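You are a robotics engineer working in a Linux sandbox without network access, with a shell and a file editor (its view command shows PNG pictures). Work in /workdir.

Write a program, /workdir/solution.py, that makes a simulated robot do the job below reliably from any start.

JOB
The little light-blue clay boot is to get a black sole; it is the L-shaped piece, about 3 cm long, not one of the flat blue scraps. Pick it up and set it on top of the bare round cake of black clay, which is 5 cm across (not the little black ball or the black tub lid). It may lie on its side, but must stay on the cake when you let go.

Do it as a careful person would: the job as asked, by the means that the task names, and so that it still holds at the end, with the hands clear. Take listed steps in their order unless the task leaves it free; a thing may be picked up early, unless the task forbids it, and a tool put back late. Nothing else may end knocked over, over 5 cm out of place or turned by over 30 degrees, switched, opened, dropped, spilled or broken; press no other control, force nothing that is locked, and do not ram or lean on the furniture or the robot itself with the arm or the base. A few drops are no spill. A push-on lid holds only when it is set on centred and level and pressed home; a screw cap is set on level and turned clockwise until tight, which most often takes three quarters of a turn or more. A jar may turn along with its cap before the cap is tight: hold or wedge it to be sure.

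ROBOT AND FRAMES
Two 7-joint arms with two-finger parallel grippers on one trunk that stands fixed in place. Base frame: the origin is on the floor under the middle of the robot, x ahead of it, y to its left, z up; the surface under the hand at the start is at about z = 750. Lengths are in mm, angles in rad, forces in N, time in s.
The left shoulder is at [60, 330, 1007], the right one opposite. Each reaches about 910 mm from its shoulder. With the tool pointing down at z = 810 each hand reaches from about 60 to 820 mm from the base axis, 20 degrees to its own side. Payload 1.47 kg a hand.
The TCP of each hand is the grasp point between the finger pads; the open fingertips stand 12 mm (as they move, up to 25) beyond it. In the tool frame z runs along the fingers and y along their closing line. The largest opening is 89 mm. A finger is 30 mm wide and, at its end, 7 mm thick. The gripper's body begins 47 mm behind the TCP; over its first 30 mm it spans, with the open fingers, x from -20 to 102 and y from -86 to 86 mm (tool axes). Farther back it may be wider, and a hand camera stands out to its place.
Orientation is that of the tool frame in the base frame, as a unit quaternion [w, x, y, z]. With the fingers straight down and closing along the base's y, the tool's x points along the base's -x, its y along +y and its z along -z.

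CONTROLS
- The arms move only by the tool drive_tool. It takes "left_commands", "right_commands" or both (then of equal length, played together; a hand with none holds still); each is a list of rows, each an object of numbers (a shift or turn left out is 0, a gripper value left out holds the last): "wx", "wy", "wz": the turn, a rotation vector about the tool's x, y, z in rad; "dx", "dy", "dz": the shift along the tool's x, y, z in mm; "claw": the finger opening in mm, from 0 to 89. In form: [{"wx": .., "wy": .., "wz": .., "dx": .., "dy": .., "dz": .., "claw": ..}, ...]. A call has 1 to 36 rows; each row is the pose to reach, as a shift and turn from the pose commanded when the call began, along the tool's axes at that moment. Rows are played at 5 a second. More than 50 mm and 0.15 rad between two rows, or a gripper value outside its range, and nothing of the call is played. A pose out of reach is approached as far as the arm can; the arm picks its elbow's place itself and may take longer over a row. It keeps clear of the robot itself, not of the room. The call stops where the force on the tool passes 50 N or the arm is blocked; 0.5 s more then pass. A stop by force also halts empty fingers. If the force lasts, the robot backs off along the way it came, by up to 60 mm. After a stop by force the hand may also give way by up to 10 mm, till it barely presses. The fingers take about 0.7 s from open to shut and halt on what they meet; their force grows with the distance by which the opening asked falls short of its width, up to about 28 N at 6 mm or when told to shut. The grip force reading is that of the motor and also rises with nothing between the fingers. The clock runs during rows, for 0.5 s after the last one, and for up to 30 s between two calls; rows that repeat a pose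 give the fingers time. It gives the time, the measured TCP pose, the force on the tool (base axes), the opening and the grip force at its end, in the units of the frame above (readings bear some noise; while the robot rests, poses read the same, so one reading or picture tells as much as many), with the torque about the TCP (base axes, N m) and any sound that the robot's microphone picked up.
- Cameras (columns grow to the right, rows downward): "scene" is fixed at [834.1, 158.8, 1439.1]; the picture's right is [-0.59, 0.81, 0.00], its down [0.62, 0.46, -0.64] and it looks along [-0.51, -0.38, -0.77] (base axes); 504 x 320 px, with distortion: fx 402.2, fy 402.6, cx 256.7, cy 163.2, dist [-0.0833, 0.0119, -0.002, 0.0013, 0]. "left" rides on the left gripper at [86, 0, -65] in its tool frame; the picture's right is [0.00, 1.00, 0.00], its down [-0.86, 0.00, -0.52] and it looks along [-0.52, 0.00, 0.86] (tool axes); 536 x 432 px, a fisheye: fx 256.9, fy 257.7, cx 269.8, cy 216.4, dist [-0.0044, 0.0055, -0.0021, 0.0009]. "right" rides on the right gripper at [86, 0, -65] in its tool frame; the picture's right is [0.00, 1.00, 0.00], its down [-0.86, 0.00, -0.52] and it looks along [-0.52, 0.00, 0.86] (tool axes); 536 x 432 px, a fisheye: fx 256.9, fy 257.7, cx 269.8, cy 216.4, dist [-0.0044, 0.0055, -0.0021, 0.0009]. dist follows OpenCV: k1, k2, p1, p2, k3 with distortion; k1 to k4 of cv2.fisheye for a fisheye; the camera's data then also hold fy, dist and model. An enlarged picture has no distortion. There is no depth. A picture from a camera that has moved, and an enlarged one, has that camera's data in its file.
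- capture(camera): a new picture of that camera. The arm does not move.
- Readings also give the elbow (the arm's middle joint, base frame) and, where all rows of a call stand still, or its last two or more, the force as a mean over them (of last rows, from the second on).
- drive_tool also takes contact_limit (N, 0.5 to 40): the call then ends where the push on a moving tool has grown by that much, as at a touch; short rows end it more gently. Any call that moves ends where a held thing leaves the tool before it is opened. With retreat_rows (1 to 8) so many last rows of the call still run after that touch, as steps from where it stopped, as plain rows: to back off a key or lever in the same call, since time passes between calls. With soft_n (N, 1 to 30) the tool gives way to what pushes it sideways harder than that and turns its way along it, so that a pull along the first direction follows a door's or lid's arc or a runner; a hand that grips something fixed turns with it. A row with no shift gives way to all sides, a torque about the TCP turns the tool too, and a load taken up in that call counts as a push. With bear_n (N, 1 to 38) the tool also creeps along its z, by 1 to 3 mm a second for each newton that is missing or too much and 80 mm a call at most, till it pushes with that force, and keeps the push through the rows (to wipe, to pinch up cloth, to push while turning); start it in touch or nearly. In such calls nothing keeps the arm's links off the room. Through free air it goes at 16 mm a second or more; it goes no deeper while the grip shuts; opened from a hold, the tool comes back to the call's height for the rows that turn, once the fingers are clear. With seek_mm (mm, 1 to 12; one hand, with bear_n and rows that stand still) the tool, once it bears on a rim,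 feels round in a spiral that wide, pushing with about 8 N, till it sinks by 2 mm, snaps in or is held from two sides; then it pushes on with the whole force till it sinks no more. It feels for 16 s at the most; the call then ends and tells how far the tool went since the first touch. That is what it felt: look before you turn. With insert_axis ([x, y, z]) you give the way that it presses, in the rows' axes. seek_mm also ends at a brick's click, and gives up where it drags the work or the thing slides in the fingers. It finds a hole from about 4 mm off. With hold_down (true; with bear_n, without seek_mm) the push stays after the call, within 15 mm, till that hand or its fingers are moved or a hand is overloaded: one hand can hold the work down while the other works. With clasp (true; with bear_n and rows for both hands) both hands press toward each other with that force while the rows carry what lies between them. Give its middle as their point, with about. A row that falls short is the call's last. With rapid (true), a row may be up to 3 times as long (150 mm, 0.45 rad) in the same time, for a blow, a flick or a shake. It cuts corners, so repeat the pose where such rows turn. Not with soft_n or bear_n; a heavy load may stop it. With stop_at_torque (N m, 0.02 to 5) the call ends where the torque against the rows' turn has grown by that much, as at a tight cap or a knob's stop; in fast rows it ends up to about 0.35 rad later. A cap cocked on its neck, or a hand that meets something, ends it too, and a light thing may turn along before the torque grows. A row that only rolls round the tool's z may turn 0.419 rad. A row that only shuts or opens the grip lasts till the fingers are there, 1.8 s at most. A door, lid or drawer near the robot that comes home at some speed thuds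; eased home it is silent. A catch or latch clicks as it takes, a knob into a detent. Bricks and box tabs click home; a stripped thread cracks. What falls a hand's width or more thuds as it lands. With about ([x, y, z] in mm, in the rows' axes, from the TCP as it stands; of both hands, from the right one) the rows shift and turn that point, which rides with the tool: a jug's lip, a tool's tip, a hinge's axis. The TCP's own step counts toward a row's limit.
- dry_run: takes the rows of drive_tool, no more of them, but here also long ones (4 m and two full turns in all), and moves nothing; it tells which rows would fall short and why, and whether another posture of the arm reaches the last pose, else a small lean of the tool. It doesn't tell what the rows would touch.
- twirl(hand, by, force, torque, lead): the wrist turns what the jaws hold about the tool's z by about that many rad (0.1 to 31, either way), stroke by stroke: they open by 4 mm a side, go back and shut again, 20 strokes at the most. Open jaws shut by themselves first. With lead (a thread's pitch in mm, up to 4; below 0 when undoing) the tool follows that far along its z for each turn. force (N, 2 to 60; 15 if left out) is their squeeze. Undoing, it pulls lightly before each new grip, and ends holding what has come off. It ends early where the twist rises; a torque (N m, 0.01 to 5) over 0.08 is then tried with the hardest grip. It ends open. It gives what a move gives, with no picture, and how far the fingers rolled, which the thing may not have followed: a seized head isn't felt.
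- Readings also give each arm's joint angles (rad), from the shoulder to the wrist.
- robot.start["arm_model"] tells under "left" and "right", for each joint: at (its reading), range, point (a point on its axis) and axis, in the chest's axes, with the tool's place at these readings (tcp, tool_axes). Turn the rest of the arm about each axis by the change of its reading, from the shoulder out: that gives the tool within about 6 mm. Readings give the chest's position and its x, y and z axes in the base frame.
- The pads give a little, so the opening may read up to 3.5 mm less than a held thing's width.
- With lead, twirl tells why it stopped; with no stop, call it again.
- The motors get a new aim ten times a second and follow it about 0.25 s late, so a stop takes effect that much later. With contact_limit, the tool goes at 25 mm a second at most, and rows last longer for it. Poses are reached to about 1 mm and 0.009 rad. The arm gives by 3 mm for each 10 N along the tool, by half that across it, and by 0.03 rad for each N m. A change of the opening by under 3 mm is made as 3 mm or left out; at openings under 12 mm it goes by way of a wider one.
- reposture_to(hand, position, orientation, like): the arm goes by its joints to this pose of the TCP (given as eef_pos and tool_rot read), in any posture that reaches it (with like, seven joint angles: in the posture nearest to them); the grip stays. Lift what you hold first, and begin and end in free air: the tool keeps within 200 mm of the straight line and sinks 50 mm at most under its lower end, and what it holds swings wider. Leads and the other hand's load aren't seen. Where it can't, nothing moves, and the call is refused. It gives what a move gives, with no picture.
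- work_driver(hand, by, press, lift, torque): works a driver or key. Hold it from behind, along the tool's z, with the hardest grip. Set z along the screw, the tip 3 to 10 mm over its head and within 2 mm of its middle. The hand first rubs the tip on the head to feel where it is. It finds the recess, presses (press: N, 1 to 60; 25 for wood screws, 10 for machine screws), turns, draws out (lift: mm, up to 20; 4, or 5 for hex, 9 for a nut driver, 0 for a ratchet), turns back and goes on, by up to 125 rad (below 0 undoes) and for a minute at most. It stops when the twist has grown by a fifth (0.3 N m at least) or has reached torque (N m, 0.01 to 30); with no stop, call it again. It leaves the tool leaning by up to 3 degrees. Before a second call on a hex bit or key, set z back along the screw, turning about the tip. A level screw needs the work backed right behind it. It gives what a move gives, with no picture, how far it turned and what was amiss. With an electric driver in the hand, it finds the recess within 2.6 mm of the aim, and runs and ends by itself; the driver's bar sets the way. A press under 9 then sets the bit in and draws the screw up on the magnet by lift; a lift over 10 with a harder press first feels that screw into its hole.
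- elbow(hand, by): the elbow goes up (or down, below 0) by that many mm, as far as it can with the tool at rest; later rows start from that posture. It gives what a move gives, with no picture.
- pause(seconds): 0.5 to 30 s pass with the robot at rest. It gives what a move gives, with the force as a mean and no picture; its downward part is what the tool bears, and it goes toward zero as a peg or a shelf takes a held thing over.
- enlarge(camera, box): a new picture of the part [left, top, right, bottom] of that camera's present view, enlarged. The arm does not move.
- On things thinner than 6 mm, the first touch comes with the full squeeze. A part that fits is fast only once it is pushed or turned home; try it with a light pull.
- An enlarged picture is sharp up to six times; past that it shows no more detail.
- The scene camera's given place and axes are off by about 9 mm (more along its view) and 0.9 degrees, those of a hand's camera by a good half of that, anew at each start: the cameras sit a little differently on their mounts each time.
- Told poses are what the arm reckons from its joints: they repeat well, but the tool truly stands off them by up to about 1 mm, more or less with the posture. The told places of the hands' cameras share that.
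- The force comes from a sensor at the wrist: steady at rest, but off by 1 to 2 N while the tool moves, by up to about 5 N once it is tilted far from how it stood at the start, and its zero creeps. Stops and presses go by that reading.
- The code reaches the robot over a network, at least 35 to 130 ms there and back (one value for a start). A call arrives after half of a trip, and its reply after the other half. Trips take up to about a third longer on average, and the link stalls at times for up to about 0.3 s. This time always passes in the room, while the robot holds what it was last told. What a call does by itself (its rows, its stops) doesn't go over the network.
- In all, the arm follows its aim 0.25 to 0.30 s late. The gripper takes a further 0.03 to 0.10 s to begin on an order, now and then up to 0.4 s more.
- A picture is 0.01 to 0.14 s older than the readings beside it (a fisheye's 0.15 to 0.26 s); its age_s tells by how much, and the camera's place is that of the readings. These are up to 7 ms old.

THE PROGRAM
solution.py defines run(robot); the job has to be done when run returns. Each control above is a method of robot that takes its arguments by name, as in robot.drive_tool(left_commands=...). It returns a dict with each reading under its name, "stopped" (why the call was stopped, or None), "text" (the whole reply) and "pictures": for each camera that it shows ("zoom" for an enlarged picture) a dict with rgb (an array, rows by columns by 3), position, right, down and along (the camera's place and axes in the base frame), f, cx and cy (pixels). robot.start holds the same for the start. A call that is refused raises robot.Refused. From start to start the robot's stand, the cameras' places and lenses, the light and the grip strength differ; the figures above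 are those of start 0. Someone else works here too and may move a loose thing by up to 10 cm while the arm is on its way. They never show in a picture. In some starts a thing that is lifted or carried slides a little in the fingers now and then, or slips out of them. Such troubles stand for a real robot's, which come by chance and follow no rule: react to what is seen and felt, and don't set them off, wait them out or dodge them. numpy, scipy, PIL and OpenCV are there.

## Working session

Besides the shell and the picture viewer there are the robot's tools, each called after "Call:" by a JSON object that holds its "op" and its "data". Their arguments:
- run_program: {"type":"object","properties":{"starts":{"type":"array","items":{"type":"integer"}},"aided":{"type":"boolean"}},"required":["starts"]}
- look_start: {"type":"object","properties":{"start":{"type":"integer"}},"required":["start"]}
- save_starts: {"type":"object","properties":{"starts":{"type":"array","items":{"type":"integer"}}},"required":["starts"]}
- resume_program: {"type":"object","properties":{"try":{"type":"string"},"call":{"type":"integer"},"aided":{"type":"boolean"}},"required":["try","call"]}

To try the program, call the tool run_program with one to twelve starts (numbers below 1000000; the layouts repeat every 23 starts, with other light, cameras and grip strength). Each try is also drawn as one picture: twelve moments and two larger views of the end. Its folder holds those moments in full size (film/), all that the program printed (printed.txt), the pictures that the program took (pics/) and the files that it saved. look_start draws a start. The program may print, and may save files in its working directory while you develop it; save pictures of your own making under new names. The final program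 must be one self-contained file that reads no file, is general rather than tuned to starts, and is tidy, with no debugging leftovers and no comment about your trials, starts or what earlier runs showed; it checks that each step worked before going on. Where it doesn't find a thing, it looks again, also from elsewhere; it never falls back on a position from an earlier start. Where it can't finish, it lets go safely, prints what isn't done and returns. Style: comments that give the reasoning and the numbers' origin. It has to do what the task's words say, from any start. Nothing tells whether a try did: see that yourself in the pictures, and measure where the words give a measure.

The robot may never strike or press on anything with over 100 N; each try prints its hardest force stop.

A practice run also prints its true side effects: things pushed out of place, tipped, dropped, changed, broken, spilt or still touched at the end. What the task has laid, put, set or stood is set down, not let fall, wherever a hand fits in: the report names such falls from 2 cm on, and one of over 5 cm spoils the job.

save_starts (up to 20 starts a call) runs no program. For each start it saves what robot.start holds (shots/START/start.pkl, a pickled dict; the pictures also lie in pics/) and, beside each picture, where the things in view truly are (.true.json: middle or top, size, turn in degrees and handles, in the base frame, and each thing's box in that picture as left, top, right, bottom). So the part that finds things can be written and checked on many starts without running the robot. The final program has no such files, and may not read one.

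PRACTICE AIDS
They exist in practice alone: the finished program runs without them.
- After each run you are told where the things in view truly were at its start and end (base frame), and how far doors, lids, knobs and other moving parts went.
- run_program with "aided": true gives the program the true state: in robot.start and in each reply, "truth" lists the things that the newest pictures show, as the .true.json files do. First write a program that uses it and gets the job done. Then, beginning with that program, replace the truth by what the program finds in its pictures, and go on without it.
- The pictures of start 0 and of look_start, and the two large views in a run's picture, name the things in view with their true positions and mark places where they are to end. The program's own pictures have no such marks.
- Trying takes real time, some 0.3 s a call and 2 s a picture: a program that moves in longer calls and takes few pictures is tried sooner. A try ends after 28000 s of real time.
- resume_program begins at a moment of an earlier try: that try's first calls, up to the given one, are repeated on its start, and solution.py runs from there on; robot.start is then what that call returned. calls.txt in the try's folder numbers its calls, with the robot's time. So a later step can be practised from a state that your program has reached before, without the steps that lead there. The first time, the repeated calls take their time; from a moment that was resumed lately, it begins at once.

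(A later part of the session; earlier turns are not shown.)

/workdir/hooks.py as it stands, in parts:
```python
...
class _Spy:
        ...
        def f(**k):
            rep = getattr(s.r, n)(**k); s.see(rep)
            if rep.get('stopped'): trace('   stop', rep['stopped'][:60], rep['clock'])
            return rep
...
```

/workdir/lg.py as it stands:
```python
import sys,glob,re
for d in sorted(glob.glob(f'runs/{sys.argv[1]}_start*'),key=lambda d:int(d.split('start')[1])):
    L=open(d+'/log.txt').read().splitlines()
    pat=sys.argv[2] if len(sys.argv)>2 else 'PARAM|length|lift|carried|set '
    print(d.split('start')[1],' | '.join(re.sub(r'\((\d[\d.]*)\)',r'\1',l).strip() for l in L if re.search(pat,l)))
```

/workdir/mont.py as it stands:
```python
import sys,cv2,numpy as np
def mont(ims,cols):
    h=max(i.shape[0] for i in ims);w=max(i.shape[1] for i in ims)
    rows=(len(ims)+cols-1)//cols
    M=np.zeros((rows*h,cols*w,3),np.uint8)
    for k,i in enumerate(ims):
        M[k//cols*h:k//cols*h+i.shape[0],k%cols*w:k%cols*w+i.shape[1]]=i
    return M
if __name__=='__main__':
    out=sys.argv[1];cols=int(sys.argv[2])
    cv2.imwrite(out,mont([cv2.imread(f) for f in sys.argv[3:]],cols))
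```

Call:
{"op": "run_program", "data": {"starts": [18,19,20,21,22,23,24,25,26,27,28,29], "aided": true}}

```text
start 18: the program ran to its end; ended at 72 s after 55 calls; force stops 0; side effects: none; picture: runs/012_start18/film.png
truly, at the start (base frame, mm): smooth clay boot middle [663.0, -239.0, 783.0]; black clay lump middle [530.0, -210.0, 764.0]; blue clay ball middle [515.0, -15.0, 769.0]; lamp head middle [702.0, -440.0, 1115.0], turned to 15.0 degrees (shut 0.0, open 30.0); pink clay ball middle [580.0, 45.0, 768.0]; white work tile middle [545.0, 10.0, 753.0], turned -88.0 degrees; clear clay roller middle [545.0, 113.0, 762.0], turned -89.0 degrees; black clay ball middle [588.0, -25.0, 765.0]; clear rolling paddle middle [515.0, 195.0, 767.0], turned -94.0 degrees; green modelling tool middle [533.0, -378.0, 756.0], turned 37.0 degrees; pointed clay offcut middle [535.0, -279.0, 755.0]; blue clay tub lid middle [695.0, -15.0, 792.0], turned -98.0 degrees; steel detail rod middle [594.0, -420.0, 756.0], turned 36.0 degrees; white clay tub lid middle [700.0, 90.0, 792.0], turned -90.0 degrees; big clay offcut middle [602.0, -377.0, 755.0]; kitchen scale tare button middle [622.0, 211.0, 769.0], slid to -0.0 (shut 0.0, open 2.0)
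truly, at the end (base frame, mm): smooth clay boot middle [527.0, -211.0, 780.0]; black clay lump middle [530.0, -210.0, 764.0]; pointed clay offcut middle [535.0, -279.0, 755.0]; green modelling tool middle [533.0, -378.0, 756.0], turned 37.0 degrees; big clay offcut middle [602.0, -377.0, 755.0]; grey craft mat middle [615.0, -349.0, 751.0], turned -90.0 degrees; steel detail rod middle [594.0, -420.0, 756.0], turned 36.0 degrees; oval clay offcut middle [648.0, -286.0, 755.0]; offcut tub lid middle [510.0, 305.0, 792.0], turned -82.0 degrees; pink clay bead middle [720.0, -207.0, 837.0], turned -108.0 degrees; offcut tub middle [510.0, 305.0, 772.0], turned -82.0 degrees; pink bead stick middle [721.0, -207.0, 796.0], turned -108.0 degrees; clear rolling paddle middle [515.0, 195.0, 767.0], turned -94.0 degrees; lamp head middle [702.0, -440.0, 1115.0], turned to 15.0 degrees (shut 0.0, open 30.0); beige clay bead middle [735.0, -161.0, 837.0], turned -108.0 degrees; pink tablet case middle [628.0, -512.0, 756.0], turned -136.0 degrees
truly, parts that move: lamp head turns from 0 (shut) to 30 (open) degrees: 15 at the start, 15 to 15 on the way, 15 at the end; kitchen scale tare button slides from 0 (shut) to 2 (open) mm: -0 at the start, -0 to -0 on the way, -0 at the end; tablet next key slides from 0 (shut) to 1 (open) mm: -0 at the start, -0 to -0 on the way, -0 at the end; tablet back key slides from 0 (shut) to 1 (open) mm: -0 at the start, -0 to -0 on the way, -0 at the end
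Done: the boot lies on the cake.

start 19: the program ran to its end; ended at 66 s after 48 calls; force stops 0; side effects: none; picture: runs/012_start19/film.png
truly, at the start (base frame, mm): smooth clay boot middle [663.0, -189.0, 783.0]; black clay lump middle [530.0, -160.0, 764.0]; blue clay ball middle [515.0, 35.0, 769.0]; white work tile middle [545.0, 60.0, 753.0], turned -88.0 degrees; pink clay ball middle [580.0, 95.0, 768.0]; black clay ball middle [588.0, 25.0, 765.0]; clear clay roller middle [545.0, 163.0, 762.0], turned -89.0 degrees; green modelling tool middle [533.0, -328.0, 756.0], turned 37.0 degrees; lamp head middle [702.0, -390.0, 1115.0], turned to 15.0 degrees (shut 0.0, open 30.0); steel detail rod middle [594.0, -370.0, 756.0], turned 36.0 degrees; tablet next key middle [607.0, -568.0, 852.0], slid to -0.0 (shut 0.0, open 1.0); tablet back key middle [595.0, -556.0, 827.0], slid to -0.0 (shut 0.0, open 1.0); pointed clay offcut middle [535.0, -229.0, 755.0]; big clay offcut middle [602.0, -327.0, 755.0]; blue clay tub lid middle [695.0, 35.0, 792.0], turned -98.0 degrees; tablet power key middle [577.0, -537.0, 787.0], slid to -0.0 (shut 0.0, open 1.0)
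truly, at the end (base frame, mm): smooth clay boot middle [528.0, -162.0, 780.0]; black clay lump middle [530.0, -160.0, 764.0]; pointed clay offcut middle [535.0, -229.0, 755.0]; pink clay bead middle [721.0, -158.0, 837.0], turned -108.0 degrees; beige clay bead middle [736.0, -112.0, 837.0], turned -108.0 degrees; oval clay offcut middle [648.0, -236.0, 755.0]; pink bead stick middle [721.0, -158.0, 796.0], turned -108.0 degrees; clay trimming middle [505.0, -294.0, 754.0], turned -90.0 degrees; clay trimming middle [624.0, -291.0, 754.0], turned -90.0 degrees; grey craft mat middle [615.0, -299.0, 751.0], turned -90.0 degrees; clay trimming middle [601.0, -309.0, 753.0], turned -90.0 degrees; beige bead stick middle [736.0, -111.0, 796.0], turned -108.0 degrees; green modelling tool middle [533.0, -328.0, 756.0], turned 37.0 degrees; wooden drying board middle [718.0, -144.0, 765.0], turned -108.0 degrees; big clay offcut middle [602.0, -327.0, 755.0]; black clay ball middle [588.0, 25.0, 765.0]
truly, parts that move: lamp head turns from 0 (shut) to 30 (open) degrees: 15 at the start, 15 to 15 on the way, 15 at the end; tablet next key slides from 0 (shut) to 1 (open) mm: -0 at the start, -0 to -0 on the way, -0 at the end; tablet back key slides from 0 (shut) to 1 (open) mm: -0 at the start, -0 to -0 on the way, -0 at the end; tablet power key slides from 0 (shut) to 1 (open) mm: -0 at the start, -0 to -0 on the way, -0 at the end; tablet holder turns from 0 (shut) to -45 (open) degrees: 0.1 at the start, 0.1 to 0.1 on the way, 0.1 at the end
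Done: the boot lies on the cake.

start 20: the program ran to its end; ended at 77 s after 54 calls; force stops 0; side effects: none; picture: runs/012_start20/film.png
truly, at the start (base frame, mm): smooth clay boot middle [663.0, -189.0, 783.0]; black clay lump middle [530.0, -160.0, 764.0]; blue clay ball middle [515.0, 35.0, 769.0]; white work tile middle [545.0, 60.0, 753.0], turned -88.0 degrees; pink clay ball middle [580.0, 95.0, 768.0]; black clay ball middle [588.0, 25.0, 765.0]; clear clay roller middle [545.0, 163.0, 762.0], turned -89.0 degrees; lamp head middle [702.0, -390.0, 1115.0], turned to 15.0 degrees (shut 0.0, open 30.0); green modelling tool middle [533.0, -328.0, 756.0], turned 37.0 degrees; clear rolling paddle middle [515.0, 245.0, 767.0], turned -94.0 degrees; blue clay tub lid middle [695.0, 35.0, 792.0], turned -98.0 degrees; pointed clay offcut middle [535.0, -229.0, 755.0]; white clay tub lid middle [700.0, 140.0, 792.0], turned -90.0 degrees; blue clay tub middle [695.0, 35.0, 772.0], turned -98.0 degrees; steel detail rod middle [594.0, -370.0, 756.0], turned 36.0 degrees; big clay offcut middle [602.0, -327.0, 755.0]
truly, at the end (base frame, mm): smooth clay boot middle [527.0, -163.0, 780.0]; black clay lump middle [530.0, -160.0, 764.0]; blue clay ball middle [515.0, 35.0, 769.0]; black clay ball middle [588.0, 25.0, 765.0]; white work tile middle [545.0, 60.0, 753.0], turned -88.0 degrees; pink clay ball middle [580.0, 95.0, 768.0]; pointed clay offcut middle [535.0, -229.0, 755.0]; clear clay roller middle [545.0, 163.0, 762.0], turned -89.0 degrees; blue clay tub lid middle [695.0, 35.0, 792.0], turned -98.0 degrees; clay trimming middle [538.0, -242.0, 753.0], turned -90.0 degrees; offcut tub lid middle [510.0, 355.0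, 792.0], turned -82.0 degrees; beige clay bead middle [735.0, -112.0, 837.0], turned -108.0 degrees; pink clay bead middle [720.0, -157.0, 837.0], turned -108.0 degrees; blue clay tub middle [695.0, 35.0, 772.0], turned -98.0 degrees; clay trimming middle [586.0, -248.0, 753.0], turned -90.0 degrees; clear rolling paddle middle [515.0, 245.0, 767.0], turned -94.0 degrees
truly, parts that move: lamp head turns from 0 (shut) to 30 (open) degrees: 15 at the start, 15 to 15 on the way, 15 at the end; kitchen scale tare button slides from 0 (shut) to 2 (open) mm: -0 at the start, -0 to -0 on the way, -0 at the end
Done: the boot lies on the cake.

start 21: the program ran to its end; ended at 75 s after 50 calls; force stops 0; side effects: none; picture: runs/012_start21/film.png
truly, at the start (base frame, mm): smooth clay boot middle [663.0, -189.0, 783.0]; black clay lump middle [530.0, -160.0, 764.0]; pink clay ball middle [580.0, 95.0, 768.0]; blue clay ball middle [515.0, 35.0, 769.0]; black clay ball middle [588.0, 25.0, 765.0]; clear clay roller middle [545.0, 163.0, 762.0], turned -89.0 degrees; white work tile middle [545.0, 60.0, 753.0], turned -88.0 degrees; blue clay tub lid middle [695.0, 35.0, 792.0], turned -98.0 degrees; white clay tub lid middle [700.0, 140.0, 792.0], turned -90.0 degrees; blue clay tub middle [695.0, 35.0, 772.0], turned -98.0 degrees; white clay tub middle [700.0, 140.0, 772.0], turned -90.0 degrees; clear rolling paddle middle [515.0, 245.0, 767.0], turned -94.0 degrees; clay trimming middle [505.0, -294.0, 754.0], turned -90.0 degrees; lamp head middle [702.0, -390.0, 1115.0], turned to 15.0 degrees (shut 0.0, open 30.0); kitchen scale tare button middle [622.0, 261.0, 769.0], slid to -0.0 (shut 0.0, open 2.0); green modelling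 tool middle [533.0, -328.0, 756.0], turned 37.0 degrees
truly, at the end (base frame, mm): smooth clay boot middle [527.0, -163.0, 780.0]; black clay lump middle [530.0, -160.0, 764.0]; pointed clay offcut middle [535.0, -229.0, 755.0]; pink clay bead middle [720.0, -157.0, 837.0], turned -108.0 degrees; beige clay bead middle [735.0, -112.0, 837.0], turned -108.0 degrees; oval clay offcut middle [648.0, -236.0, 755.0]; pink bead stick middle [721.0, -157.0, 796.0], turned -108.0 degrees; clay trimming middle [505.0, -294.0, 754.0], turned -90.0 degrees; clay trimming middle [624.0, -292.0, 754.0], turned -90.0 degrees; grey craft mat middle [615.0, -299.0, 751.0], turned -90.0 degrees; clay trimming middle [600.0, -309.0, 753.0], turned -90.0 degrees; beige bead stick middle [736.0, -111.0, 796.0], turned -108.0 degrees; wooden drying board middle [718.0, -144.0, 765.0], turned -108.0 degrees; green modelling tool middle [533.0, -328.0, 756.0], turned 37.0 degrees; big clay offcut middle [602.0, -327.0, 755.0]; black clay ball middle [588.0, 25.0, 765.0]
truly, parts that move: lamp head turns from 0 (shut) to 30 (open) degrees: 15 at the start, 15 to 15 on the way, 15 at the end; kitchen scale tare button slides from 0 (shut) to 2 (open) mm: -0 at the start, -0 to -0 on the way, -0 at the end
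Done: the boot lies on the cake.

start 22: the program ran to its end; ended at 119 s after 93 calls; force stops 0; side effects: none; picture: runs/012_start22/film.png
truly, at the start (base frame, mm): smooth clay boot middle [663.0, -189.0, 783.0]; black clay lump middle [530.0, -160.0, 764.0]; blue clay ball middle [515.0, 35.0, 769.0]; white work tile middle [545.0, 60.0, 753.0], turned -88.0 degrees; pink clay ball middle [580.0, 95.0, 768.0]; black clay ball middle [588.0, 25.0, 765.0]; lamp head middle [702.0, -390.0, 1115.0], turned to 15.0 degrees (shut 0.0, open 30.0); clear clay roller middle [545.0, 163.0, 762.0], turned -89.0 degrees; blue clay tub lid middle [695.0, 35.0, 792.0], turned -98.0 degrees; clear rolling paddle middle [515.0, 245.0, 767.0], turned -94.0 degrees; blue clay tub middle [695.0, 35.0, 772.0], turned -98.0 degrees; white clay tub lid middle [700.0, 140.0, 792.0], turned -90.0 degrees; tablet next key middle [607.0, -568.0, 852.0], slid to -0.0 (shut 0.0, open 1.0); tablet back key middle [595.0, -556.0, 827.0], slid to -0.0 (shut 0.0, open 1.0); white clay tub middle [700.0, 140.0, 772.0], turned -90.0 degrees; green modelling tool middle [533.0, -328.0, 756.0], turned 37.0 degrees
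truly, at the end (base frame, mm): smooth clay boot middle [529.0, -159.0, 781.0]; black clay lump middle [530.0, -160.0, 764.0]; pointed clay offcut middle [535.0, -229.0, 755.0]; clay trimming middle [505.0, -294.0, 754.0], turned -90.0 degrees; green modelling tool middle [533.0, -328.0, 756.0], turned 37.0 degrees; clay trimming middle [600.0, -309.0, 753.0], turned -90.0 degrees; oval clay offcut middle [648.0, -236.0, 755.0]; blue clay ball middle [515.0, 35.0, 769.0]; grey craft mat middle [615.0, -299.0, 751.0], turned -90.0 degrees; clay trimming middle [624.0, -292.0, 754.0], turned -90.0 degrees; pink clay bead middle [720.0, -157.0, 837.0], turned -108.0 degrees; big clay offcut middle [602.0, -327.0, 755.0]; offcut tub lid middle [510.0, 355.0, 792.0], turned -82.0 degrees; black clay ball middle [588.0, 25.0, 765.0]; pink bead stick middle [721.0, -157.0, 796.0], turned -108.0 degrees; beige clay bead middle [735.0, -112.0, 837.0], turned -108.0 degrees
truly, parts that move: lamp head turns from 0 (shut) to 30 (open) degrees: 15 at the start, 15 to 15 on the way, 15 at the end; tablet next key slides from 0 (shut) to 1 (open) mm: -0 at the start, -0 to -0 on the way, -0 at the end; tablet back key slides from 0 (shut) to 1 (open) mm: -0 at the start, -0 to -0 on the way, -0 at the end; tablet power key slides from 0 (shut) to 1 (open) mm: -0 at the start, -0 to -0 on the way, -0 at the end; tablet holder turns from 0 (shut) to -45 (open) degrees: 0.1 at the start, 0.1 to 0.1 on the way, 0.1 at the end; kitchen scale tare button slides from 0 (shut) to 2 (open) mm: -0 at the start, -0 to -0 on the way, -0 at the end
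Trying again: the boot did not come up with the fingers.
Done: the boot lies on the cake.

start 23: the program ran to its end; ended at 69 s after 48 calls; force stops 0; side effects: none; picture: runs/012_start23/film.png
truly, at the start (base frame, mm): smooth clay boot middle [663.0, -139.0, 783.0]; black clay lump middle [530.0, -110.0, 764.0]; blue clay ball middle [515.0, 85.0, 769.0]; lamp head middle [702.0, -340.0, 1115.0], turned to 15.0 degrees (shut 0.0, open 30.0); white work tile middle [545.0, 110.0, 753.0], turned -88.0 degrees; green modelling tool middle [533.0, -278.0, 756.0], turned 37.0 degrees; black clay ball middle [588.0, 75.0, 765.0]; pink clay ball middle [580.0, 145.0, 768.0]; pointed clay offcut middle [535.0, -179.0, 755.0]; clear clay roller middle [545.0, 213.0, 762.0], turned -89.0 degrees; steel detail rod middle [594.0, -320.0, 756.0], turned 36.0 degrees; big clay offcut middle [602.0, -277.0, 755.0]; grey craft mat middle [615.0, -249.0, 751.0], turned -90.0 degrees; tablet next key middle [607.0, -518.0, 852.0], slid to -0.0 (shut 0.0, open 1.0); blue clay tub lid middle [695.0, 85.0, 792.0], turned -98.0 degrees; tablet back key middle [595.0, -506.0, 827.0], slid to -0.0 (shut 0.0, open 1.0)
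truly, at the end (base frame, mm): smooth clay boot middle [527.0, -113.0, 780.0]; black clay lump middle [530.0, -110.0, 764.0]; pointed clay offcut middle [535.0, -179.0, 755.0]; pink clay bead middle [720.0, -107.0, 837.0], turned -108.0 degrees; clay trimming middle [505.0, -244.0, 754.0], turned -90.0 degrees; oval clay offcut middle [648.0, -186.0, 755.0]; clay trimming middle [624.0, -242.0, 754.0], turned -90.0 degrees; clay trimming middle [600.0, -259.0, 753.0], turned -90.0 degrees; green modelling tool middle [533.0, -278.0, 756.0], turned 37.0 degrees; grey craft mat middle [615.0, -249.0, 751.0], turned -90.0 degrees; big clay offcut middle [602.0, -277.0, 755.0]; pink bead stick middle [721.0, -107.0, 796.0], turned -108.0 degrees; beige clay bead middle [735.0, -62.0, 837.0], turned -108.0 degrees; steel detail rod middle [594.0, -320.0, 756.0], turned 36.0 degrees; wooden drying board middle [718.0, -94.0, 765.0], turned -108.0 degrees; beige bead stick middle [736.0, -61.0, 796.0], turned -108.0 degrees
truly, parts that move: lamp head turns from 0 (shut) to 30 (open) degrees: 15 at the start, 15 to 15 on the way, 15 at the end; tablet next key slides from 0 (shut) to 1 (open) mm: -0 at the start, -0 to -0 on the way, -0 at the end; tablet back key slides from 0 (shut) to 1 (open) mm: -0 at the start, -0 to -0 on the way, -0 at the end; kitchen scale tare button slides from 0 (shut) to 2 (open) mm: -0 at the start, -0 to -0 on the way, -0 at the end
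Done: the boot lies on the cake.

start 24: the program ran to its end; ended at 81 s after 61 calls; force stops 0; side effects: none; picture: runs/012_start24/film.png
truly, at the start (base frame, mm): smooth clay boot middle [663.0, -239.0, 783.0]; black clay lump middle [530.0, -210.0, 764.0]; blue clay ball middle [515.0, -15.0, 769.0]; black clay ball middle [588.0, -25.0, 765.0]; pink clay ball middle [580.0, 45.0, 768.0]; white work tile middle [545.0, 10.0, 753.0], turned -88.0 degrees; blue clay tub lid middle [695.0, -15.0, 792.0], turned -98.0 degrees; clear clay roller middle [545.0, 113.0, 762.0], turned -89.0 degrees; lamp head middle [702.0, -440.0, 1115.0], turned to 15.0 degrees (shut 0.0, open 30.0); white clay tub lid middle [700.0, 90.0, 792.0], turned -90.0 degrees; blue clay tub middle [695.0, -15.0, 772.0], turned -98.0 degrees; white clay tub middle [700.0, 90.0, 772.0], turned -90.0 degrees; beige clay bead middle [736.0, -162.0, 837.0], turned -108.0 degrees; clear rolling paddle middle [515.0, 195.0, 767.0], turned -94.0 degrees; pink clay bead middle [720.0, -208.0, 837.0], turned -108.0 degrees; beige bead stick middle [737.0, -161.0, 796.0], turned -108.0 degrees
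truly, at the end (base frame, mm): smooth clay boot middle [528.0, -210.0, 780.0]; black clay lump middle [530.0, -210.0, 764.0]; pointed clay offcut middle [535.0, -279.0, 755.0]; clay trimming middle [505.0, -344.0, 754.0], turned -90.0 degrees; green modelling tool middle [533.0, -378.0, 756.0], turned 37.0 degrees; clay trimming middle [624.0, -341.0, 754.0], turned -90.0 degrees; grey craft mat middle [615.0, -349.0, 751.0], turned -90.0 degrees; big clay offcut middle [602.0, -377.0, 755.0]; oval clay offcut middle [648.0, -286.0, 755.0]; pink clay bead middle [720.0, -207.0, 837.0], turned -108.0 degrees; steel detail rod middle [594.0, -420.0, 756.0], turned 36.0 degrees; pink bead stick middle [721.0, -207.0, 796.0], turned -108.0 degrees; beige clay bead middle [735.0, -161.0, 837.0], turned -108.0 degrees; lamp head middle [702.0, -440.0, 1115.0], turned to 15.0 degrees (shut 0.0, open 30.0); wooden drying board middle [718.0, -194.0, 765.0], turned -108.0 degrees; beige bead stick middle [736.0, -161.0, 796.0], turned -108.0 degrees
truly, parts that move: lamp head turns from 0 (shut) to 30 (open) degrees: 15 at the start, 15 to 15 on the way, 15 at the end; tablet next key slides from 0 (shut) to 1 (open) mm: -0 at the start, -0 to -0 on the way, -0 at the end; tablet back key slides from 0 (shut) to 1 (open) mm: -0 at the start, -0 to -0 on the way, -0 at the end; tablet holder turns from 0 (shut) to -45 (open) degrees: 0.1 at the start, 0.1 to 0.1 on the way, 0.1 at the end
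Done: the boot lies on the cake.

start 25: the program ran to its end; ended at 71 s after 49 calls; force stops 0; side effects: none; picture: runs/012_start25/film.png
truly, at the start (base frame, mm): smooth clay boot middle [663.0, -189.0, 783.0]; black clay lump middle [530.0, -160.0, 764.0]; blue clay ball middle [515.0, 35.0, 769.0]; black clay ball middle [588.0, 25.0, 765.0]; pink clay ball middle [580.0, 95.0, 768.0]; white work tile middle [545.0, 60.0, 753.0], turned -88.0 degrees; blue clay tub lid middle [695.0, 35.0, 792.0], turned -98.0 degrees; clear clay roller middle [545.0, 163.0, 762.0], turned -89.0 degrees; clay trimming middle [505.0, -294.0, 754.0], turned -90.0 degrees; blue clay tub middle [695.0, 35.0, 772.0], turned -98.0 degrees; white clay tub lid middle [700.0, 140.0, 792.0], turned -90.0 degrees; green modelling tool middle [533.0, -328.0, 756.0], turned 37.0 degrees; lamp head middle [702.0, -390.0, 1115.0], turned to 15.0 degrees (shut 0.0, open 30.0); beige clay bead middle [736.0, -112.0, 837.0], turned -108.0 degrees; pointed clay offcut middle [535.0, -229.0, 755.0]; white clay tub middle [700.0, 140.0, 772.0], turned -90.0 degrees
truly, at the end (base frame, mm): smooth clay boot middle [528.0, -161.0, 780.0]; black clay lump middle [530.0, -160.0, 764.0]; pointed clay offcut middle [535.0, -229.0, 755.0]; pink clay bead middle [720.0, -157.0, 837.0], turned -108.0 degrees; beige clay bead middle [735.0, -112.0, 837.0], turned -108.0 degrees; oval clay offcut middle [648.0, -236.0, 755.0]; pink bead stick middle [721.0, -157.0, 796.0], turned -108.0 degrees; clay trimming middle [505.0, -294.0, 754.0], turned -90.0 degrees; clay trimming middle [624.0, -292.0, 754.0], turned -90.0 degrees; grey craft mat middle [615.0, -299.0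, 751.0], turned -90.0 degrees; clay trimming middle [600.0, -309.0, 753.0], turned -90.0 degrees; beige bead stick middle [736.0, -111.0, 796.0], turned -108.0 degrees; green modelling tool middle [533.0, -328.0, 756.0], turned 37.0 degrees; wooden drying board middle [718.0, -144.0, 765.0], turned -108.0 degrees; big clay offcut middle [602.0, -327.0, 755.0]; black clay ball middle [588.0, 25.0, 765.0]
truly, parts that move: lamp head turns from 0 (shut) to 30 (open) degrees: 15 at the start, 15 to 15 on the way, 15 at the end; tablet back key slides from 0 (shut) to 1 (open) mm: -0 at the start, -0 to -0 on the way, -0 at the end; tablet next key slides from 0 (shut) to 1 (open) mm: -0 at the start, -0 to -0 on the way, -0 at the end
Done: the boot lies on the cake.

start 26: the program ran to its end; ended at 70 s after 48 calls; force stops 0; side effects: none; picture: runs/012_start26/film.png
truly, at the start (base frame, mm): smooth clay boot middle [663.0, -139.0, 783.0]; black clay lump middle [530.0, -110.0, 764.0]; blue clay ball middle [515.0, 85.0, 769.0]; white work tile middle [545.0, 110.0, 753.0], turned -88.0 degrees; pink clay ball middle [580.0, 145.0, 768.0]; black clay ball middle [588.0, 75.0, 765.0]; clear clay roller middle [545.0, 213.0, 762.0], turned -89.0 degrees; green modelling tool middle [533.0, -278.0, 756.0], turned 37.0 degrees; steel detail rod middle [594.0, -320.0, 756.0], turned 36.0 degrees; lamp head middle [702.0, -340.0, 1115.0], turned to 15.0 degrees (shut 0.0, open 30.0); tablet next key middle [607.0, -518.0, 852.0], slid to -0.0 (shut 0.0, open 1.0); tablet back key middle [595.0, -506.0, 827.0], slid to -0.0 (shut 0.0, open 1.0); tablet power key middle [577.0, -487.0, 787.0], slid to -0.0 (shut 0.0, open 1.0);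 big clay offcut middle [602.0, -277.0, 755.0]; pointed clay offcut middle [535.0, -179.0, 755.0]; clear rolling paddle middle [515.0, 295.0, 767.0], turned -94.0 degrees
truly, at the end (base frame, mm): smooth clay boot middle [528.0, -111.0, 780.0]; black clay lump middle [530.0, -110.0, 764.0]; pointed clay offcut middle [535.0, -179.0, 755.0]; clay trimming middle [505.0, -244.0, 754.0], turned -90.0 degrees; pink clay bead middle [720.0, -107.0, 837.0], turned -108.0 degrees; oval clay offcut middle [648.0, -186.0, 755.0]; clay trimming middle [600.0, -259.0, 753.0], turned -90.0 degrees; clay trimming middle [624.0, -242.0, 754.0], turned -90.0 degrees; green modelling tool middle [533.0, -278.0, 756.0], turned 37.0 degrees; grey craft mat middle [615.0, -249.0, 751.0], turned -90.0 degrees; big clay offcut middle [602.0, -277.0, 755.0]; pink bead stick middle [721.0, -107.0, 796.0], turned -108.0 degrees; beige clay bead middle [735.0, -62.0, 837.0], turned -108.0 degrees; steel detail rod middle [594.0, -320.0, 756.0], turned 36.0 degrees; wooden drying board middle [718.0, -94.0, 765.0], turned -108.0 degrees; beige bead stick middle [736.0, -61.0, 796.0], turned -108.0 degrees
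truly, parts that move: lamp head turns from 0 (shut) to 30 (open) degrees: 15 at the start, 15 to 15 on the way, 15 at the end; tablet next key slides from 0 (shut) to 1 (open) mm: -0 at the start, -0 to -0 on the way, -0 at the end; tablet back key slides from 0 (shut) to 1 (open) mm: -0 at the start, -0 to -0 on the way, -0 at the end; tablet power key slides from 0 (shut) to 1 (open) mm: -0 at the start, -0 to -0 on the way, -0 at the end; tablet holder turns from 0 (shut) to -45 (open) degrees: 0.1 at the start, 0.1 to 0.1 on the way, 0.1 at the end
Done: the boot lies on the cake.

start 27: the program ran to its end; ended at 79 s after 62 calls; force stops 0; side effects: none; picture: runs/012_start27/film.png
truly, at the start (base frame, mm): smooth clay boot middle [663.0, -239.0, 783.0]; black clay lump middle [530.0, -210.0, 764.0]; blue clay ball middle [515.0, -15.0, 769.0]; clear clay roller middle [545.0, 113.0, 762.0], turned -89.0 degrees; pink clay ball middle [580.0, 45.0, 768.0]; white work tile middle [545.0, 10.0, 753.0], turned -88.0 degrees; black clay ball middle [588.0, -25.0, 765.0]; clear rolling paddle middle [515.0, 195.0, 767.0], turned -94.0 degrees; lamp head middle [702.0, -440.0, 1115.0], turned to 15.0 degrees (shut 0.0, open 30.0); white clay tub lid middle [700.0, 90.0, 792.0], turned -90.0 degrees; tablet next key middle [607.0, -618.0, 852.0], slid to -0.0 (shut 0.0, open 1.0); kitchen scale tare button middle [622.0, 211.0, 769.0], slid to -0.0 (shut 0.0, open 2.0); blue clay tub lid middle [695.0, -15.0, 792.0], turned -98.0 degrees; tablet back key middle [595.0, -606.0, 827.0], slid to -0.0 (shut 0.0, open 1.0); offcut tub lid middle [510.0, 305.0, 792.0], turned -82.0 degrees; green modelling tool middle [533.0, -378.0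, 756.0], turned 37.0 degrees
truly, at the end (base frame, mm): smooth clay boot middle [527.0, -212.0, 780.0]; black clay lump middle [530.0, -210.0, 764.0]; pointed clay offcut middle [535.0, -279.0, 755.0]; clay trimming middle [505.0, -344.0, 754.0], turned -90.0 degrees; green modelling tool middle [533.0, -378.0, 756.0], turned 37.0 degrees; clay trimming middle [624.0, -342.0, 754.0], turned -90.0 degrees; grey craft mat middle [615.0, -349.0, 751.0], turned -90.0 degrees; big clay offcut middle [602.0, -377.0, 755.0]; oval clay offcut middle [648.0, -286.0, 755.0]; pink clay bead middle [720.0, -207.0, 837.0], turned -108.0 degrees; steel detail rod middle [594.0, -420.0, 756.0], turned 36.0 degrees; pink bead stick middle [721.0, -207.0, 796.0], turned -108.0 degrees; beige clay bead middle [735.0, -162.0, 837.0], turned -108.0 degrees; lamp head middle [702.0, -440.0, 1115.0], turned to 15.0 degrees (shut 0.0, open 30.0); wooden drying board middle [717.0, -194.0, 765.0], turned -108.0 degrees; beige bead stick middle [736.0, -161.0, 796.0], turned -108.0 degrees
truly, parts that move: lamp head turns from 0 (shut) to 30 (open) degrees: 15 at the start, 15 to 15 on the way, 15 at the end; tablet next key slides from 0 (shut) to 1 (open) mm: -0 at the start, -0 to -0 on the way, -0 at the end; kitchen scale tare button slides from 0 (shut) to 2 (open) mm: -0 at the start, -0 to -0 on the way, -0 at the end; tablet back key slides from 0 (shut) to 1 (open) mm: -0 at the start, -0 to -0 on the way, -0 at the end; tablet power key slides from 0 (shut) to 1 (open) mm: -0 at the start, -0 to -0 on the way, -0 at the end; tablet holder turns from 0 (shut) to -45 (open) degrees: 0.1 at the start, 0.1 to 0.1 on the way, 0.1 at the end
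Done: the boot lies on the cake.

start 28: the program ran to its end; ended at 79 s after 58 calls; force stops 0; side effects: none; picture: runs/012_start28/film.png
truly, at the start (base frame, mm): smooth clay boot middle [663.0, -189.0, 783.0]; black clay lump middle [530.0, -160.0, 764.0]; blue clay ball middle [515.0, 35.0, 769.0]; white work tile middle [545.0, 60.0, 753.0], turned -88.0 degrees; pink clay ball middle [580.0, 95.0, 768.0]; clear clay roller middle [545.0, 163.0, 762.0], turned -89.0 degrees; black clay ball middle [588.0, 25.0, 765.0]; clear rolling paddle middle [515.0, 245.0, 767.0], turned -94.0 degrees; lamp head middle [702.0, -390.0, 1115.0], turned to 15.0 degrees (shut 0.0, open 30.0); blue clay tub lid middle [695.0, 35.0, 792.0], turned -98.0 degrees; white clay tub lid middle [700.0, 140.0, 792.0], turned -90.0 degrees; green modelling tool middle [533.0, -328.0, 756.0], turned 37.0 degrees; blue clay tub middle [695.0, 35.0, 772.0], turned -98.0 degrees; kitchen scale tare button middle [622.0, 261.0, 769.0], slid to -0.0 (shut 0.0, open 2.0); white clay tub middle [700.0, 140.0, 772.0], turned -90.0 degrees; pointed clay offcut middle [535.0, -229.0, 755.0]
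truly, at the end (base frame, mm): smooth clay boot middle [526.0, -163.0, 780.0]; black clay lump middle [530.0, -160.0, 764.0]; pointed clay offcut middle [535.0, -229.0, 755.0]; clay trimming middle [505.0, -294.0, 754.0], turned -90.0 degrees; green modelling tool middle [533.0, -328.0, 756.0], turned 37.0 degrees; blue clay ball middle [515.0, 35.0, 769.0]; oval clay offcut middle [648.0, -236.0, 755.0]; clay trimming middle [600.0, -309.0, 753.0], turned -90.0 degrees; grey craft mat middle [615.0, -299.0, 751.0], turned -90.0 degrees; clay trimming middle [624.0, -292.0, 754.0], turned -90.0 degrees; pink clay bead middle [720.0, -157.0, 837.0], turned -108.0 degrees; big clay offcut middle [602.0, -327.0, 755.0]; offcut tub lid middle [510.0, 355.0, 792.0], turned -82.0 degrees; black clay ball middle [588.0, 25.0, 765.0]; pink bead stick middle [721.0, -157.0, 796.0], turned -108.0 degrees; beige clay bead middle [735.0, -112.0, 837.0], turned -108.0 degrees
truly, parts that move: lamp head turns from 0 (shut) to 30 (open) degrees: 15 at the start, 15 to 15 on the way, 15 at the end; kitchen scale tare button slides from 0 (shut) to 2 (open) mm: -0 at the start, -0 to -0 on the way, -0 at the end; tablet next key slides from 0 (shut) to 1 (open) mm: -0 at the start, -0 to -0 on the way, -0 at the end; tablet back key slides from 0 (shut) to 1 (open) mm: -0 at the start, -0 to -0 on the way, -0 at the end
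Done: the boot lies on the cake.

start 29: the program ran to its end; ended at 74 s after 48 calls; force stops 0; side effects: none; picture: runs/012_start29/film.png
truly, at the start (base frame, mm): smooth clay boot middle [663.0, -139.0, 783.0]; black clay lump middle [530.0, -110.0, 764.0]; lamp head middle [702.0, -340.0, 1115.0], turned to 15.0 degrees (shut 0.0, open 30.0); green modelling tool middle [533.0, -278.0, 756.0], turned 37.0 degrees; blue clay ball middle [515.0, 85.0, 769.0]; steel detail rod middle [594.0, -320.0, 756.0], turned 36.0 degrees; tablet next key middle [607.0, -518.0, 852.0], slid to -0.0 (shut 0.0, open 1.0); tablet back key middle [595.0, -506.0, 827.0], slid to -0.0 (shut 0.0, open 1.0); tablet power key middle [577.0, -487.0, 787.0], slid to -0.0 (shut 0.0, open 1.0); big clay offcut middle [602.0, -277.0, 755.0]; pointed clay offcut middle [535.0, -179.0, 755.0]; white tablet middle [658.0, -444.0, 818.0], turned -136.0 degrees; tablet holder middle [661.0, -447.0, 817.0], turned to 0.1 degrees (shut 0.0, open -45.0); white work tile middle [545.0, 110.0, 753.0], turned -88.0 degrees; bead bowl middle [490.0, -540.0, 767.0], turned -90.0 degrees; grey craft mat middle [615.0, -249.0, 751.0], turned -90.0 degrees
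truly, at the end (base frame, mm): smooth clay boot middle [529.0, -110.0, 780.0]; black clay lump middle [530.0, -110.0, 764.0]; pointed clay offcut middle [535.0, -179.0, 755.0]; pink clay bead middle [720.0, -107.0, 837.0], turned -108.0 degrees; clay trimming middle [505.0, -244.0, 754.0], turned -90.0 degrees; oval clay offcut middle [648.0, -186.0, 755.0]; clay trimming middle [624.0, -242.0, 754.0], turned -90.0 degrees; green modelling tool middle [533.0, -278.0, 756.0], turned 37.0 degrees; grey craft mat middle [615.0, -249.0, 751.0], turned -90.0 degrees; big clay offcut middle [602.0, -277.0, 755.0]; pink bead stick middle [721.0, -107.0, 796.0], turned -108.0 degrees; beige clay bead middle [735.0, -62.0, 837.0], turned -108.0 degrees; steel detail rod middle [594.0, -320.0, 756.0], turned 36.0 degrees; wooden drying board middle [718.0, -94.0, 765.0], turned -108.0 degrees; beige bead stick middle [736.0, -61.0, 796.0], turned -108.0 degrees; lamp head middle [702.0, -340.0, 1115.0], turned to 15.0 degrees (shut 0.0, open 30.0)
truly, parts that move: lamp head turns from 0 (shut) to 30 (open) degrees: 15 at the start, 15 to 15 on the way, 15 at the end; tablet next key slides from 0 (shut) to 1 (open) mm: -0 at the start, -0 to -0 on the way, -0 at the end; tablet back key slides from 0 (shut) to 1 (open) mm: -0 at the start, -0 to -0 on the way, -0 at the end; tablet power key slides from 0 (shut) to 1 (open) mm: -0 at the start, -0 to -0 on the way, -0 at the end; tablet holder turns from 0 (shut) to -45 (open) degrees: 0.1 at the start, 0.1 to 0.1 on the way, 0.1 at the end
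Done: the boot lies on the cake.
```

```bash
cd /workdir; python3 lg.py 012; echo; python3 lg.py 012 'stereo|hover|calib' | sed -E 's/\[[0-9]{3}[^]]*\]//g; s/bot=[0-9.]+//g' | cut -c1-330
```

```text
18 PARAM 6 1.20 | length 24.25 0.19 73.74 | lift 23.00 [(0.67, 0.29)] | carried [0.68] | set True 772.79 775.52
19 PARAM 6 1.20 | length 24.22 0.75 74.31 | lift 23.30 [(0.7, 0.24)] | carried [0.69] | set True 773.19 776.52
20 PARAM 0 1.20 | length 24.99 -0.08 67.16 | lift 23.20 [(0.33, 0.14), (0.8, 0.28)] | carried [0.8] | set True 772.59 776.27
21 PARAM 6 1.20 | length 24.47 0.53 73.49 | lift 23.00 [(0.65, 0.24)] | carried [0.63] | set True 772.89 776.39
22 PARAM 6 1.70 | length 24.51 0.08 74.31 | lift 23.20 [(0.22, 0.54)] | length 18.71 -2.33 73.01 | lift 17.30 [(0.0, 0.0), (0.69, 0.34), (0.0, 0.0)] | carried [0.7] | set True 773.34 777.41
23 PARAM 6 1.20 | length 24.23 0.16 74.47 | lift 23.30 [(0.67, 0.3)] | carried [0.65] | set True 772.59 774.73
24 PARAM 0 1.20 | length 24.59 0.01 67.98 | lift 23.70 [(0.31, 0.15), (0.79, 0.31)] | carried [0.78] | set True 772.90 776.87
25 PARAM -5 1.70 | length 24.89 0.58 63.18 | lift 22.80 [(0.0, 0.0), (0.79, 0.28)] | carried [0.79] | set True 773.39 777.21
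26 PARAM 0 1.20 | length 24.80 0.35 67.41 | lift 24.00 [(0.31, 0.14), (0.73, 0.27), (0.0, 0.0)] | carried [0.74] | set True 772.80 775.96
27 PARAM 0 1.20 | length 24.92 -0.23 67.67 | lift 23.10 [(0.77, 0.27)] | carried [0.77] | set True 773.19 776.50
28 PARAM 6 1.70 | length 24.41 0.51 75.46 | lift 22.80 [(0.62, 0.26)] | carried [0.63] | set True 773.19 776.82
29 PARAM -5 1.20 | length 24.51 0.42 64.58 | lift 23.20 [(0.0, 0.0), (0.83, 0.29)] | carried [0.82] | set True 773.29 775.66

18 calib [-2.8, -0.1, 2.3] 0.82 | stereo boot  m=0.939  err=[-0.0, 6.2, 0.8] | stereo cake  m=0.969  err=[0.5, 0.5, 0.3] | hover boot  m=0.936  err=[0.5, 5.8, 0.8] | stereo boot  m=0.922  err=[0.1, 6.4, 1.3] | stereo cake  m=0.836  err=[1.1, 0.2, -2.8] | stereo cake  m=0.865  err=[1.6, 3.4, -5.9]
19 calib [0.6, -2.5, 0.1] 0.83 | stereo boot  m=0.937  err=[0.5, 5.4, 3.9] | stereo cake  m=0.970  err=[2.0, 0.5, 1.3] | hover boot  m=0.912  err=[0.1, 3.9, 3.9] | stereo boot  m=0.930  err=[1.2, 5.6, 1.9] | stereo cake  m=0.870  err=[2.3, 0.8, 0.4]
20 calib [-1.1, 2.2, -0.5] 0.61 | stereo boot  m=0.922  err=[-1.2, 3.1, -1.8] | stereo cake  m=0.963  err=[-1.4, -1.5, 1.1] | hover boot  m=0.930  err=[0.9, 5.9, -1.8] | stereo boot  m=0.900  err=[-2.0, 3.7, 0.6] | stereo cake  m=0.848  err=[-1.3, -1.4, -1.4] | stereo cake  m=0.862  err=[-2.3, -1.9, -1.0]
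21 calib [5.8, 0.4, -2.3] 0.86 | stereo boot  m=0.934  err=[1.5, 5.8, 0.7] | stereo cake  m=0.970  err=[1.2, 0.5, 1.2] | hover boot  m=0.932  err=[0.6, 5.9, 0.7] | stereo boot  m=0.932  err=[0.8, 6.0, 1.5] | stereo cake  m=0.871  err=[1.9, 1.0, -2.3]
22 calib [-4.3, -2.2, 3.2] 0.76 | stereo boot  m=0.938  err=[0.8, 6.2, 2.5] | stereo cake  m=0.972  err=[1.2, 0.1, 1.4] | hover boot  m=0.928  err=[-0.0, 5.0, 2.5] | stereo boot  m=0.880  err=[-2.6, 6.1, 2.8] | stereo cake  m=0.970  err=[1.0, 0.0, 2.2] | hover boot  m=0.845  err=[-3.1, 1.6, 5.1] | stereo boot  m=0.755  err=[76.2
23 calib [-4.8, 0.9, -0.6] 0.76 | stereo boot  m=0.944  err=[-1.5, 4.3, -0.1] | stereo cake  m=0.968  err=[-0.7, -1.3, -0.5] | hover boot  m=0.935  err=[-0.3, 5.7, -0.1] | stereo boot  m=0.932  err=[-1.6, 4.3, -0.0] | stereo cake  m=0.897  err=[-0.5, -0.8, -2.3]
24 calib [1.0, 1.2, -6.7] 0.80 | stereo boot  m=0.906  err=[-0.1, 4.3, 1.2] | stereo cake  m=0.959  err=[0.1, -0.4, 1.7] | hover boot  m=0.934  err=[0.3, 5.8, 1.2] | stereo boot  m=0.891  err=[-1.1, 5.2, 1.9] | stereo cake  m=0.835  err=[0.7, -0.6, -2.7] | stereo cake [-474.9, -783.5, 1131.0, 0.0, 0.0, 0.0] m=0.217  err=[-1004.9
25 calib [-4.2, 4.7, -2.1] 0.77 | stereo boot  m=0.938  err=[0.7, 7.2, 2.9] | stereo cake  m=0.971  err=[1.7, 1.2, 2.0] | hover boot  m=0.923  err=[0.1, 5.2, 2.9] | stereo boot  m=0.937  err=[1.1, 7.2, 0.6] | stereo cake  m=0.873  err=[2.0, 1.2, 1.3]
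26 calib [1.0, 6.4, 8.1] 0.77 | stereo boot  m=0.944  err=[-0.5, 4.6, 1.0] | stereo cake  m=0.966  err=[0.5, 0.2, 0.8] | hover boot  m=0.937  err=[0.1, 5.5, 1.0] | stereo boot  m=0.928  err=[-0.9, 5.8, 1.1] | stereo cake  m=0.918  err=[0.8, 0.2, -0.3]
27 calib [1.0, -3.2, 2.7] 0.84 | stereo boot  m=0.941  err=[-0.0, 7.2, -0.5] | stereo cake  m=0.968  err=[-0.3, 1.6, 1.3] | hover boot  m=0.935  err=[0.5, 7.0, -0.5] | stereo boot  m=0.921  err=[-0.4, 7.3, 1.3] | stereo cake  m=0.824  err=[0.4, 1.5, -3.6] | stereo cake  m=0.426  err= | stereo cake  m=0.884  err=[-0.1, 2.3, -1.8]
28 calib [7.9, 3.9, -6.4] 0.83 | stereo boot  m=0.910  err=[0.8, 5.5, 4.2] | stereo cake  m=0.965  err=[2.5, -0.2, 1.6] | hover boot  m=0.915  err=[0.1, 3.2, 4.2] | stereo boot  m=0.216  err=[-149.2, -60.2, 339.4] | stereo boot  m=0.915  err=[1.5, 6.1, 2.6] | stereo cake  m=0.857  err=[2.9, 0.4, -1.3]
29 calib [3.1, 9.5, -5.8] 0.82 | stereo boot  m=0.942  err=[0.0, 2.5, 4.6] | stereo cake  m=0.969  err=[2.4, -0.5, 0.5] | hover boot  m=0.914  err=[-0.5, 2.5, 4.6] | stereo boot  m=0.931  err=[2.0, 3.9, 1.6] | stereo cake  m=0.921  err=[2.7, -1.3, 0.6]
```

```bash
cd /workdir && cat > zm.py <<'E'
import glob,cv2,sys
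from mont import mont
fs=sorted(glob.glob(f'runs/{sys.argv[1]}/pics/*_zoom.png'))
a,b=(int(sys.argv[2]),int(sys.argv[3])) if len(sys.argv)>3 else (0,99)
n=int(sys.argv[4]) if len(sys.argv)>4 else 220
ims=[cv2.putText(cv2.resize(cv2.imread(f),(n,n),interpolation=cv2.INTER_AREA),f.split('/')[-1][:3],(3,14),0,.5,(0,255,255),1) for f in fs[a:b]]
cv2.imwrite('v/a.png',mont(ims,1760//n))
E
python3 zm.py 012_start22 4 28; sed -n '8,60p' runs/012_start22/log.txt | cut -c1-170 | sed -E 's/\(([0-9.]+)\)/\1/g'
```

```text
stereo cake [531.2, -159.9, 765.4, 0.0, 0.0, 0.0] m=0.972 bot=754.4 err=[1.2, 0.1, 1.4]
hover boot [663.0, -184.0, 785.5, 158.4, -2.1, 93.5] m=0.928 bot=778.7 err=[-0.0, 5.0, 2.5]
   stop stopped in row 24 (right hand): the force on the tool change 31.00
touch True 777.76 778.71
straddle boot [663.2, -183.2, 784.6, 158.2, -6.3, 88.6] m=0.924 bot=778.1 err=[0.2, 5.8, 1.6]
length 24.51 0.08 74.31
   TRUTH smooth clay boot [662.0, -191.0, 784.0] 790.00
lift 23.20 [(0.22, 0.54)]
spot boot [0.8, 0.44, 0.46, 0.36, 0.85, 0.83, 0.55] [0.84, 0.8, 0.84]
stereo boot [659.4, -184.9, 786.8, 173.2, -6.8, 96.9] m=0.880 bot=778.6 err=[-2.6, 6.1, 2.8]
spot cake [0.9, 0.43, 0.17, 0.23, 0.61, 0.38, 0.7, 0.13] [0.96]
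stereo cake [531.0, -160.0, 766.2, 0.0, 0.0, 0.0] m=0.970 bot=755.2 err=[1.0, 0.0, 2.2]
hover boot [658.9, -189.4, 789.1, 162.4, 5.1, 6.8] m=0.845 bot=776.7 err=[-3.1, 1.6, 5.1]
   TRUTH smooth clay boot [662.0, -191.0, 783.0] 790.00
   stop stopped in row 25 (right hand): the force on the tool change 66.70
touch True 778.06 776.72
   TRUTH smooth clay boot [662.0, -191.0, 784.0] 790.00
straddle boot [659.6, -190.3, 790.5, 183.3, -32.9, 80.5] m=0.862 bot=781.3 err=[-2.4, 0.7, 6.5]
length 18.71 -2.33 73.01
   TRUTH smooth clay boot [662.0, -191.0, 795.0] 802.00
lift 17.30 [(0.0, 0.0), (0.69, 0.34), (0.0, 0.0)]
   TRUTH smooth clay boot [530.0, -159.0, 795.0] 802.00
carried [0.7]
cake cake [530.2, -160.8, 766.4, 0.0, 0.0, 0.0] m=0.970 bot=755.4 err=[0.2, -0.8, 2.4]
   TRUTH smooth clay boot [530.0, -160.0, 795.0] 802.00
   TRUTH smooth clay boot [530.0, -159.0, 780.0] 787.00
   stop stopped in row 27 (right hand): the force on the tool change 88.10
set True 773.34 777.41
   TRUTH smooth clay boot [529.0, -159.0, 782.0] 788.00
   TRUTH smooth clay boot [529.0, -159.0, 781.0] 787.00
spot boot [0.42, 0.42, 0.47, 0.85, 0.35, 0.71, 0.52] [0.8, 0.79]
stereo boot [605.2, -325.0, 759.2, 15.9, 9.8, -5.5] m=0.755 bot=746.1 err=[76.2, -166.0, -21.8]
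spot boot [0.61, 0.7] [0.82, 0.62]
stereo boot [527.2, -154.1, 778.2, 181.3, 10.4, 83.8] m=0.816 bot=771.5 err=[-1.8, 4.9, -2.8]
spot boot [0.42, 0.44, 0.57, 0.33, 0.64, 0.82] [0.78, 0.63]
stereo boot [603.8, -330.5, 762.0, 332.7, 9.9, 6.1] m=0.755 bot=748.9 err=[74.8, -171.5, -19.0]
spot boot [0.44, 0.6, 0.7] [0.82, 0.61]
stereo boot [526.9, -152.8, 780.6, 182.4, -2.6, 97.3] m=0.830 bot=773.0 err=[-2.1, 6.2, -0.4]
spot cake [0.82, 0.76, 0.7, 0.69, 0.45, 0.74] [0.93]
stereo cake [531.1, -159.4, 763.3, 0.0, 0.0, 0.0] m=0.935 bot=752.3 err=[1.1, 0.6, -0.7]
```

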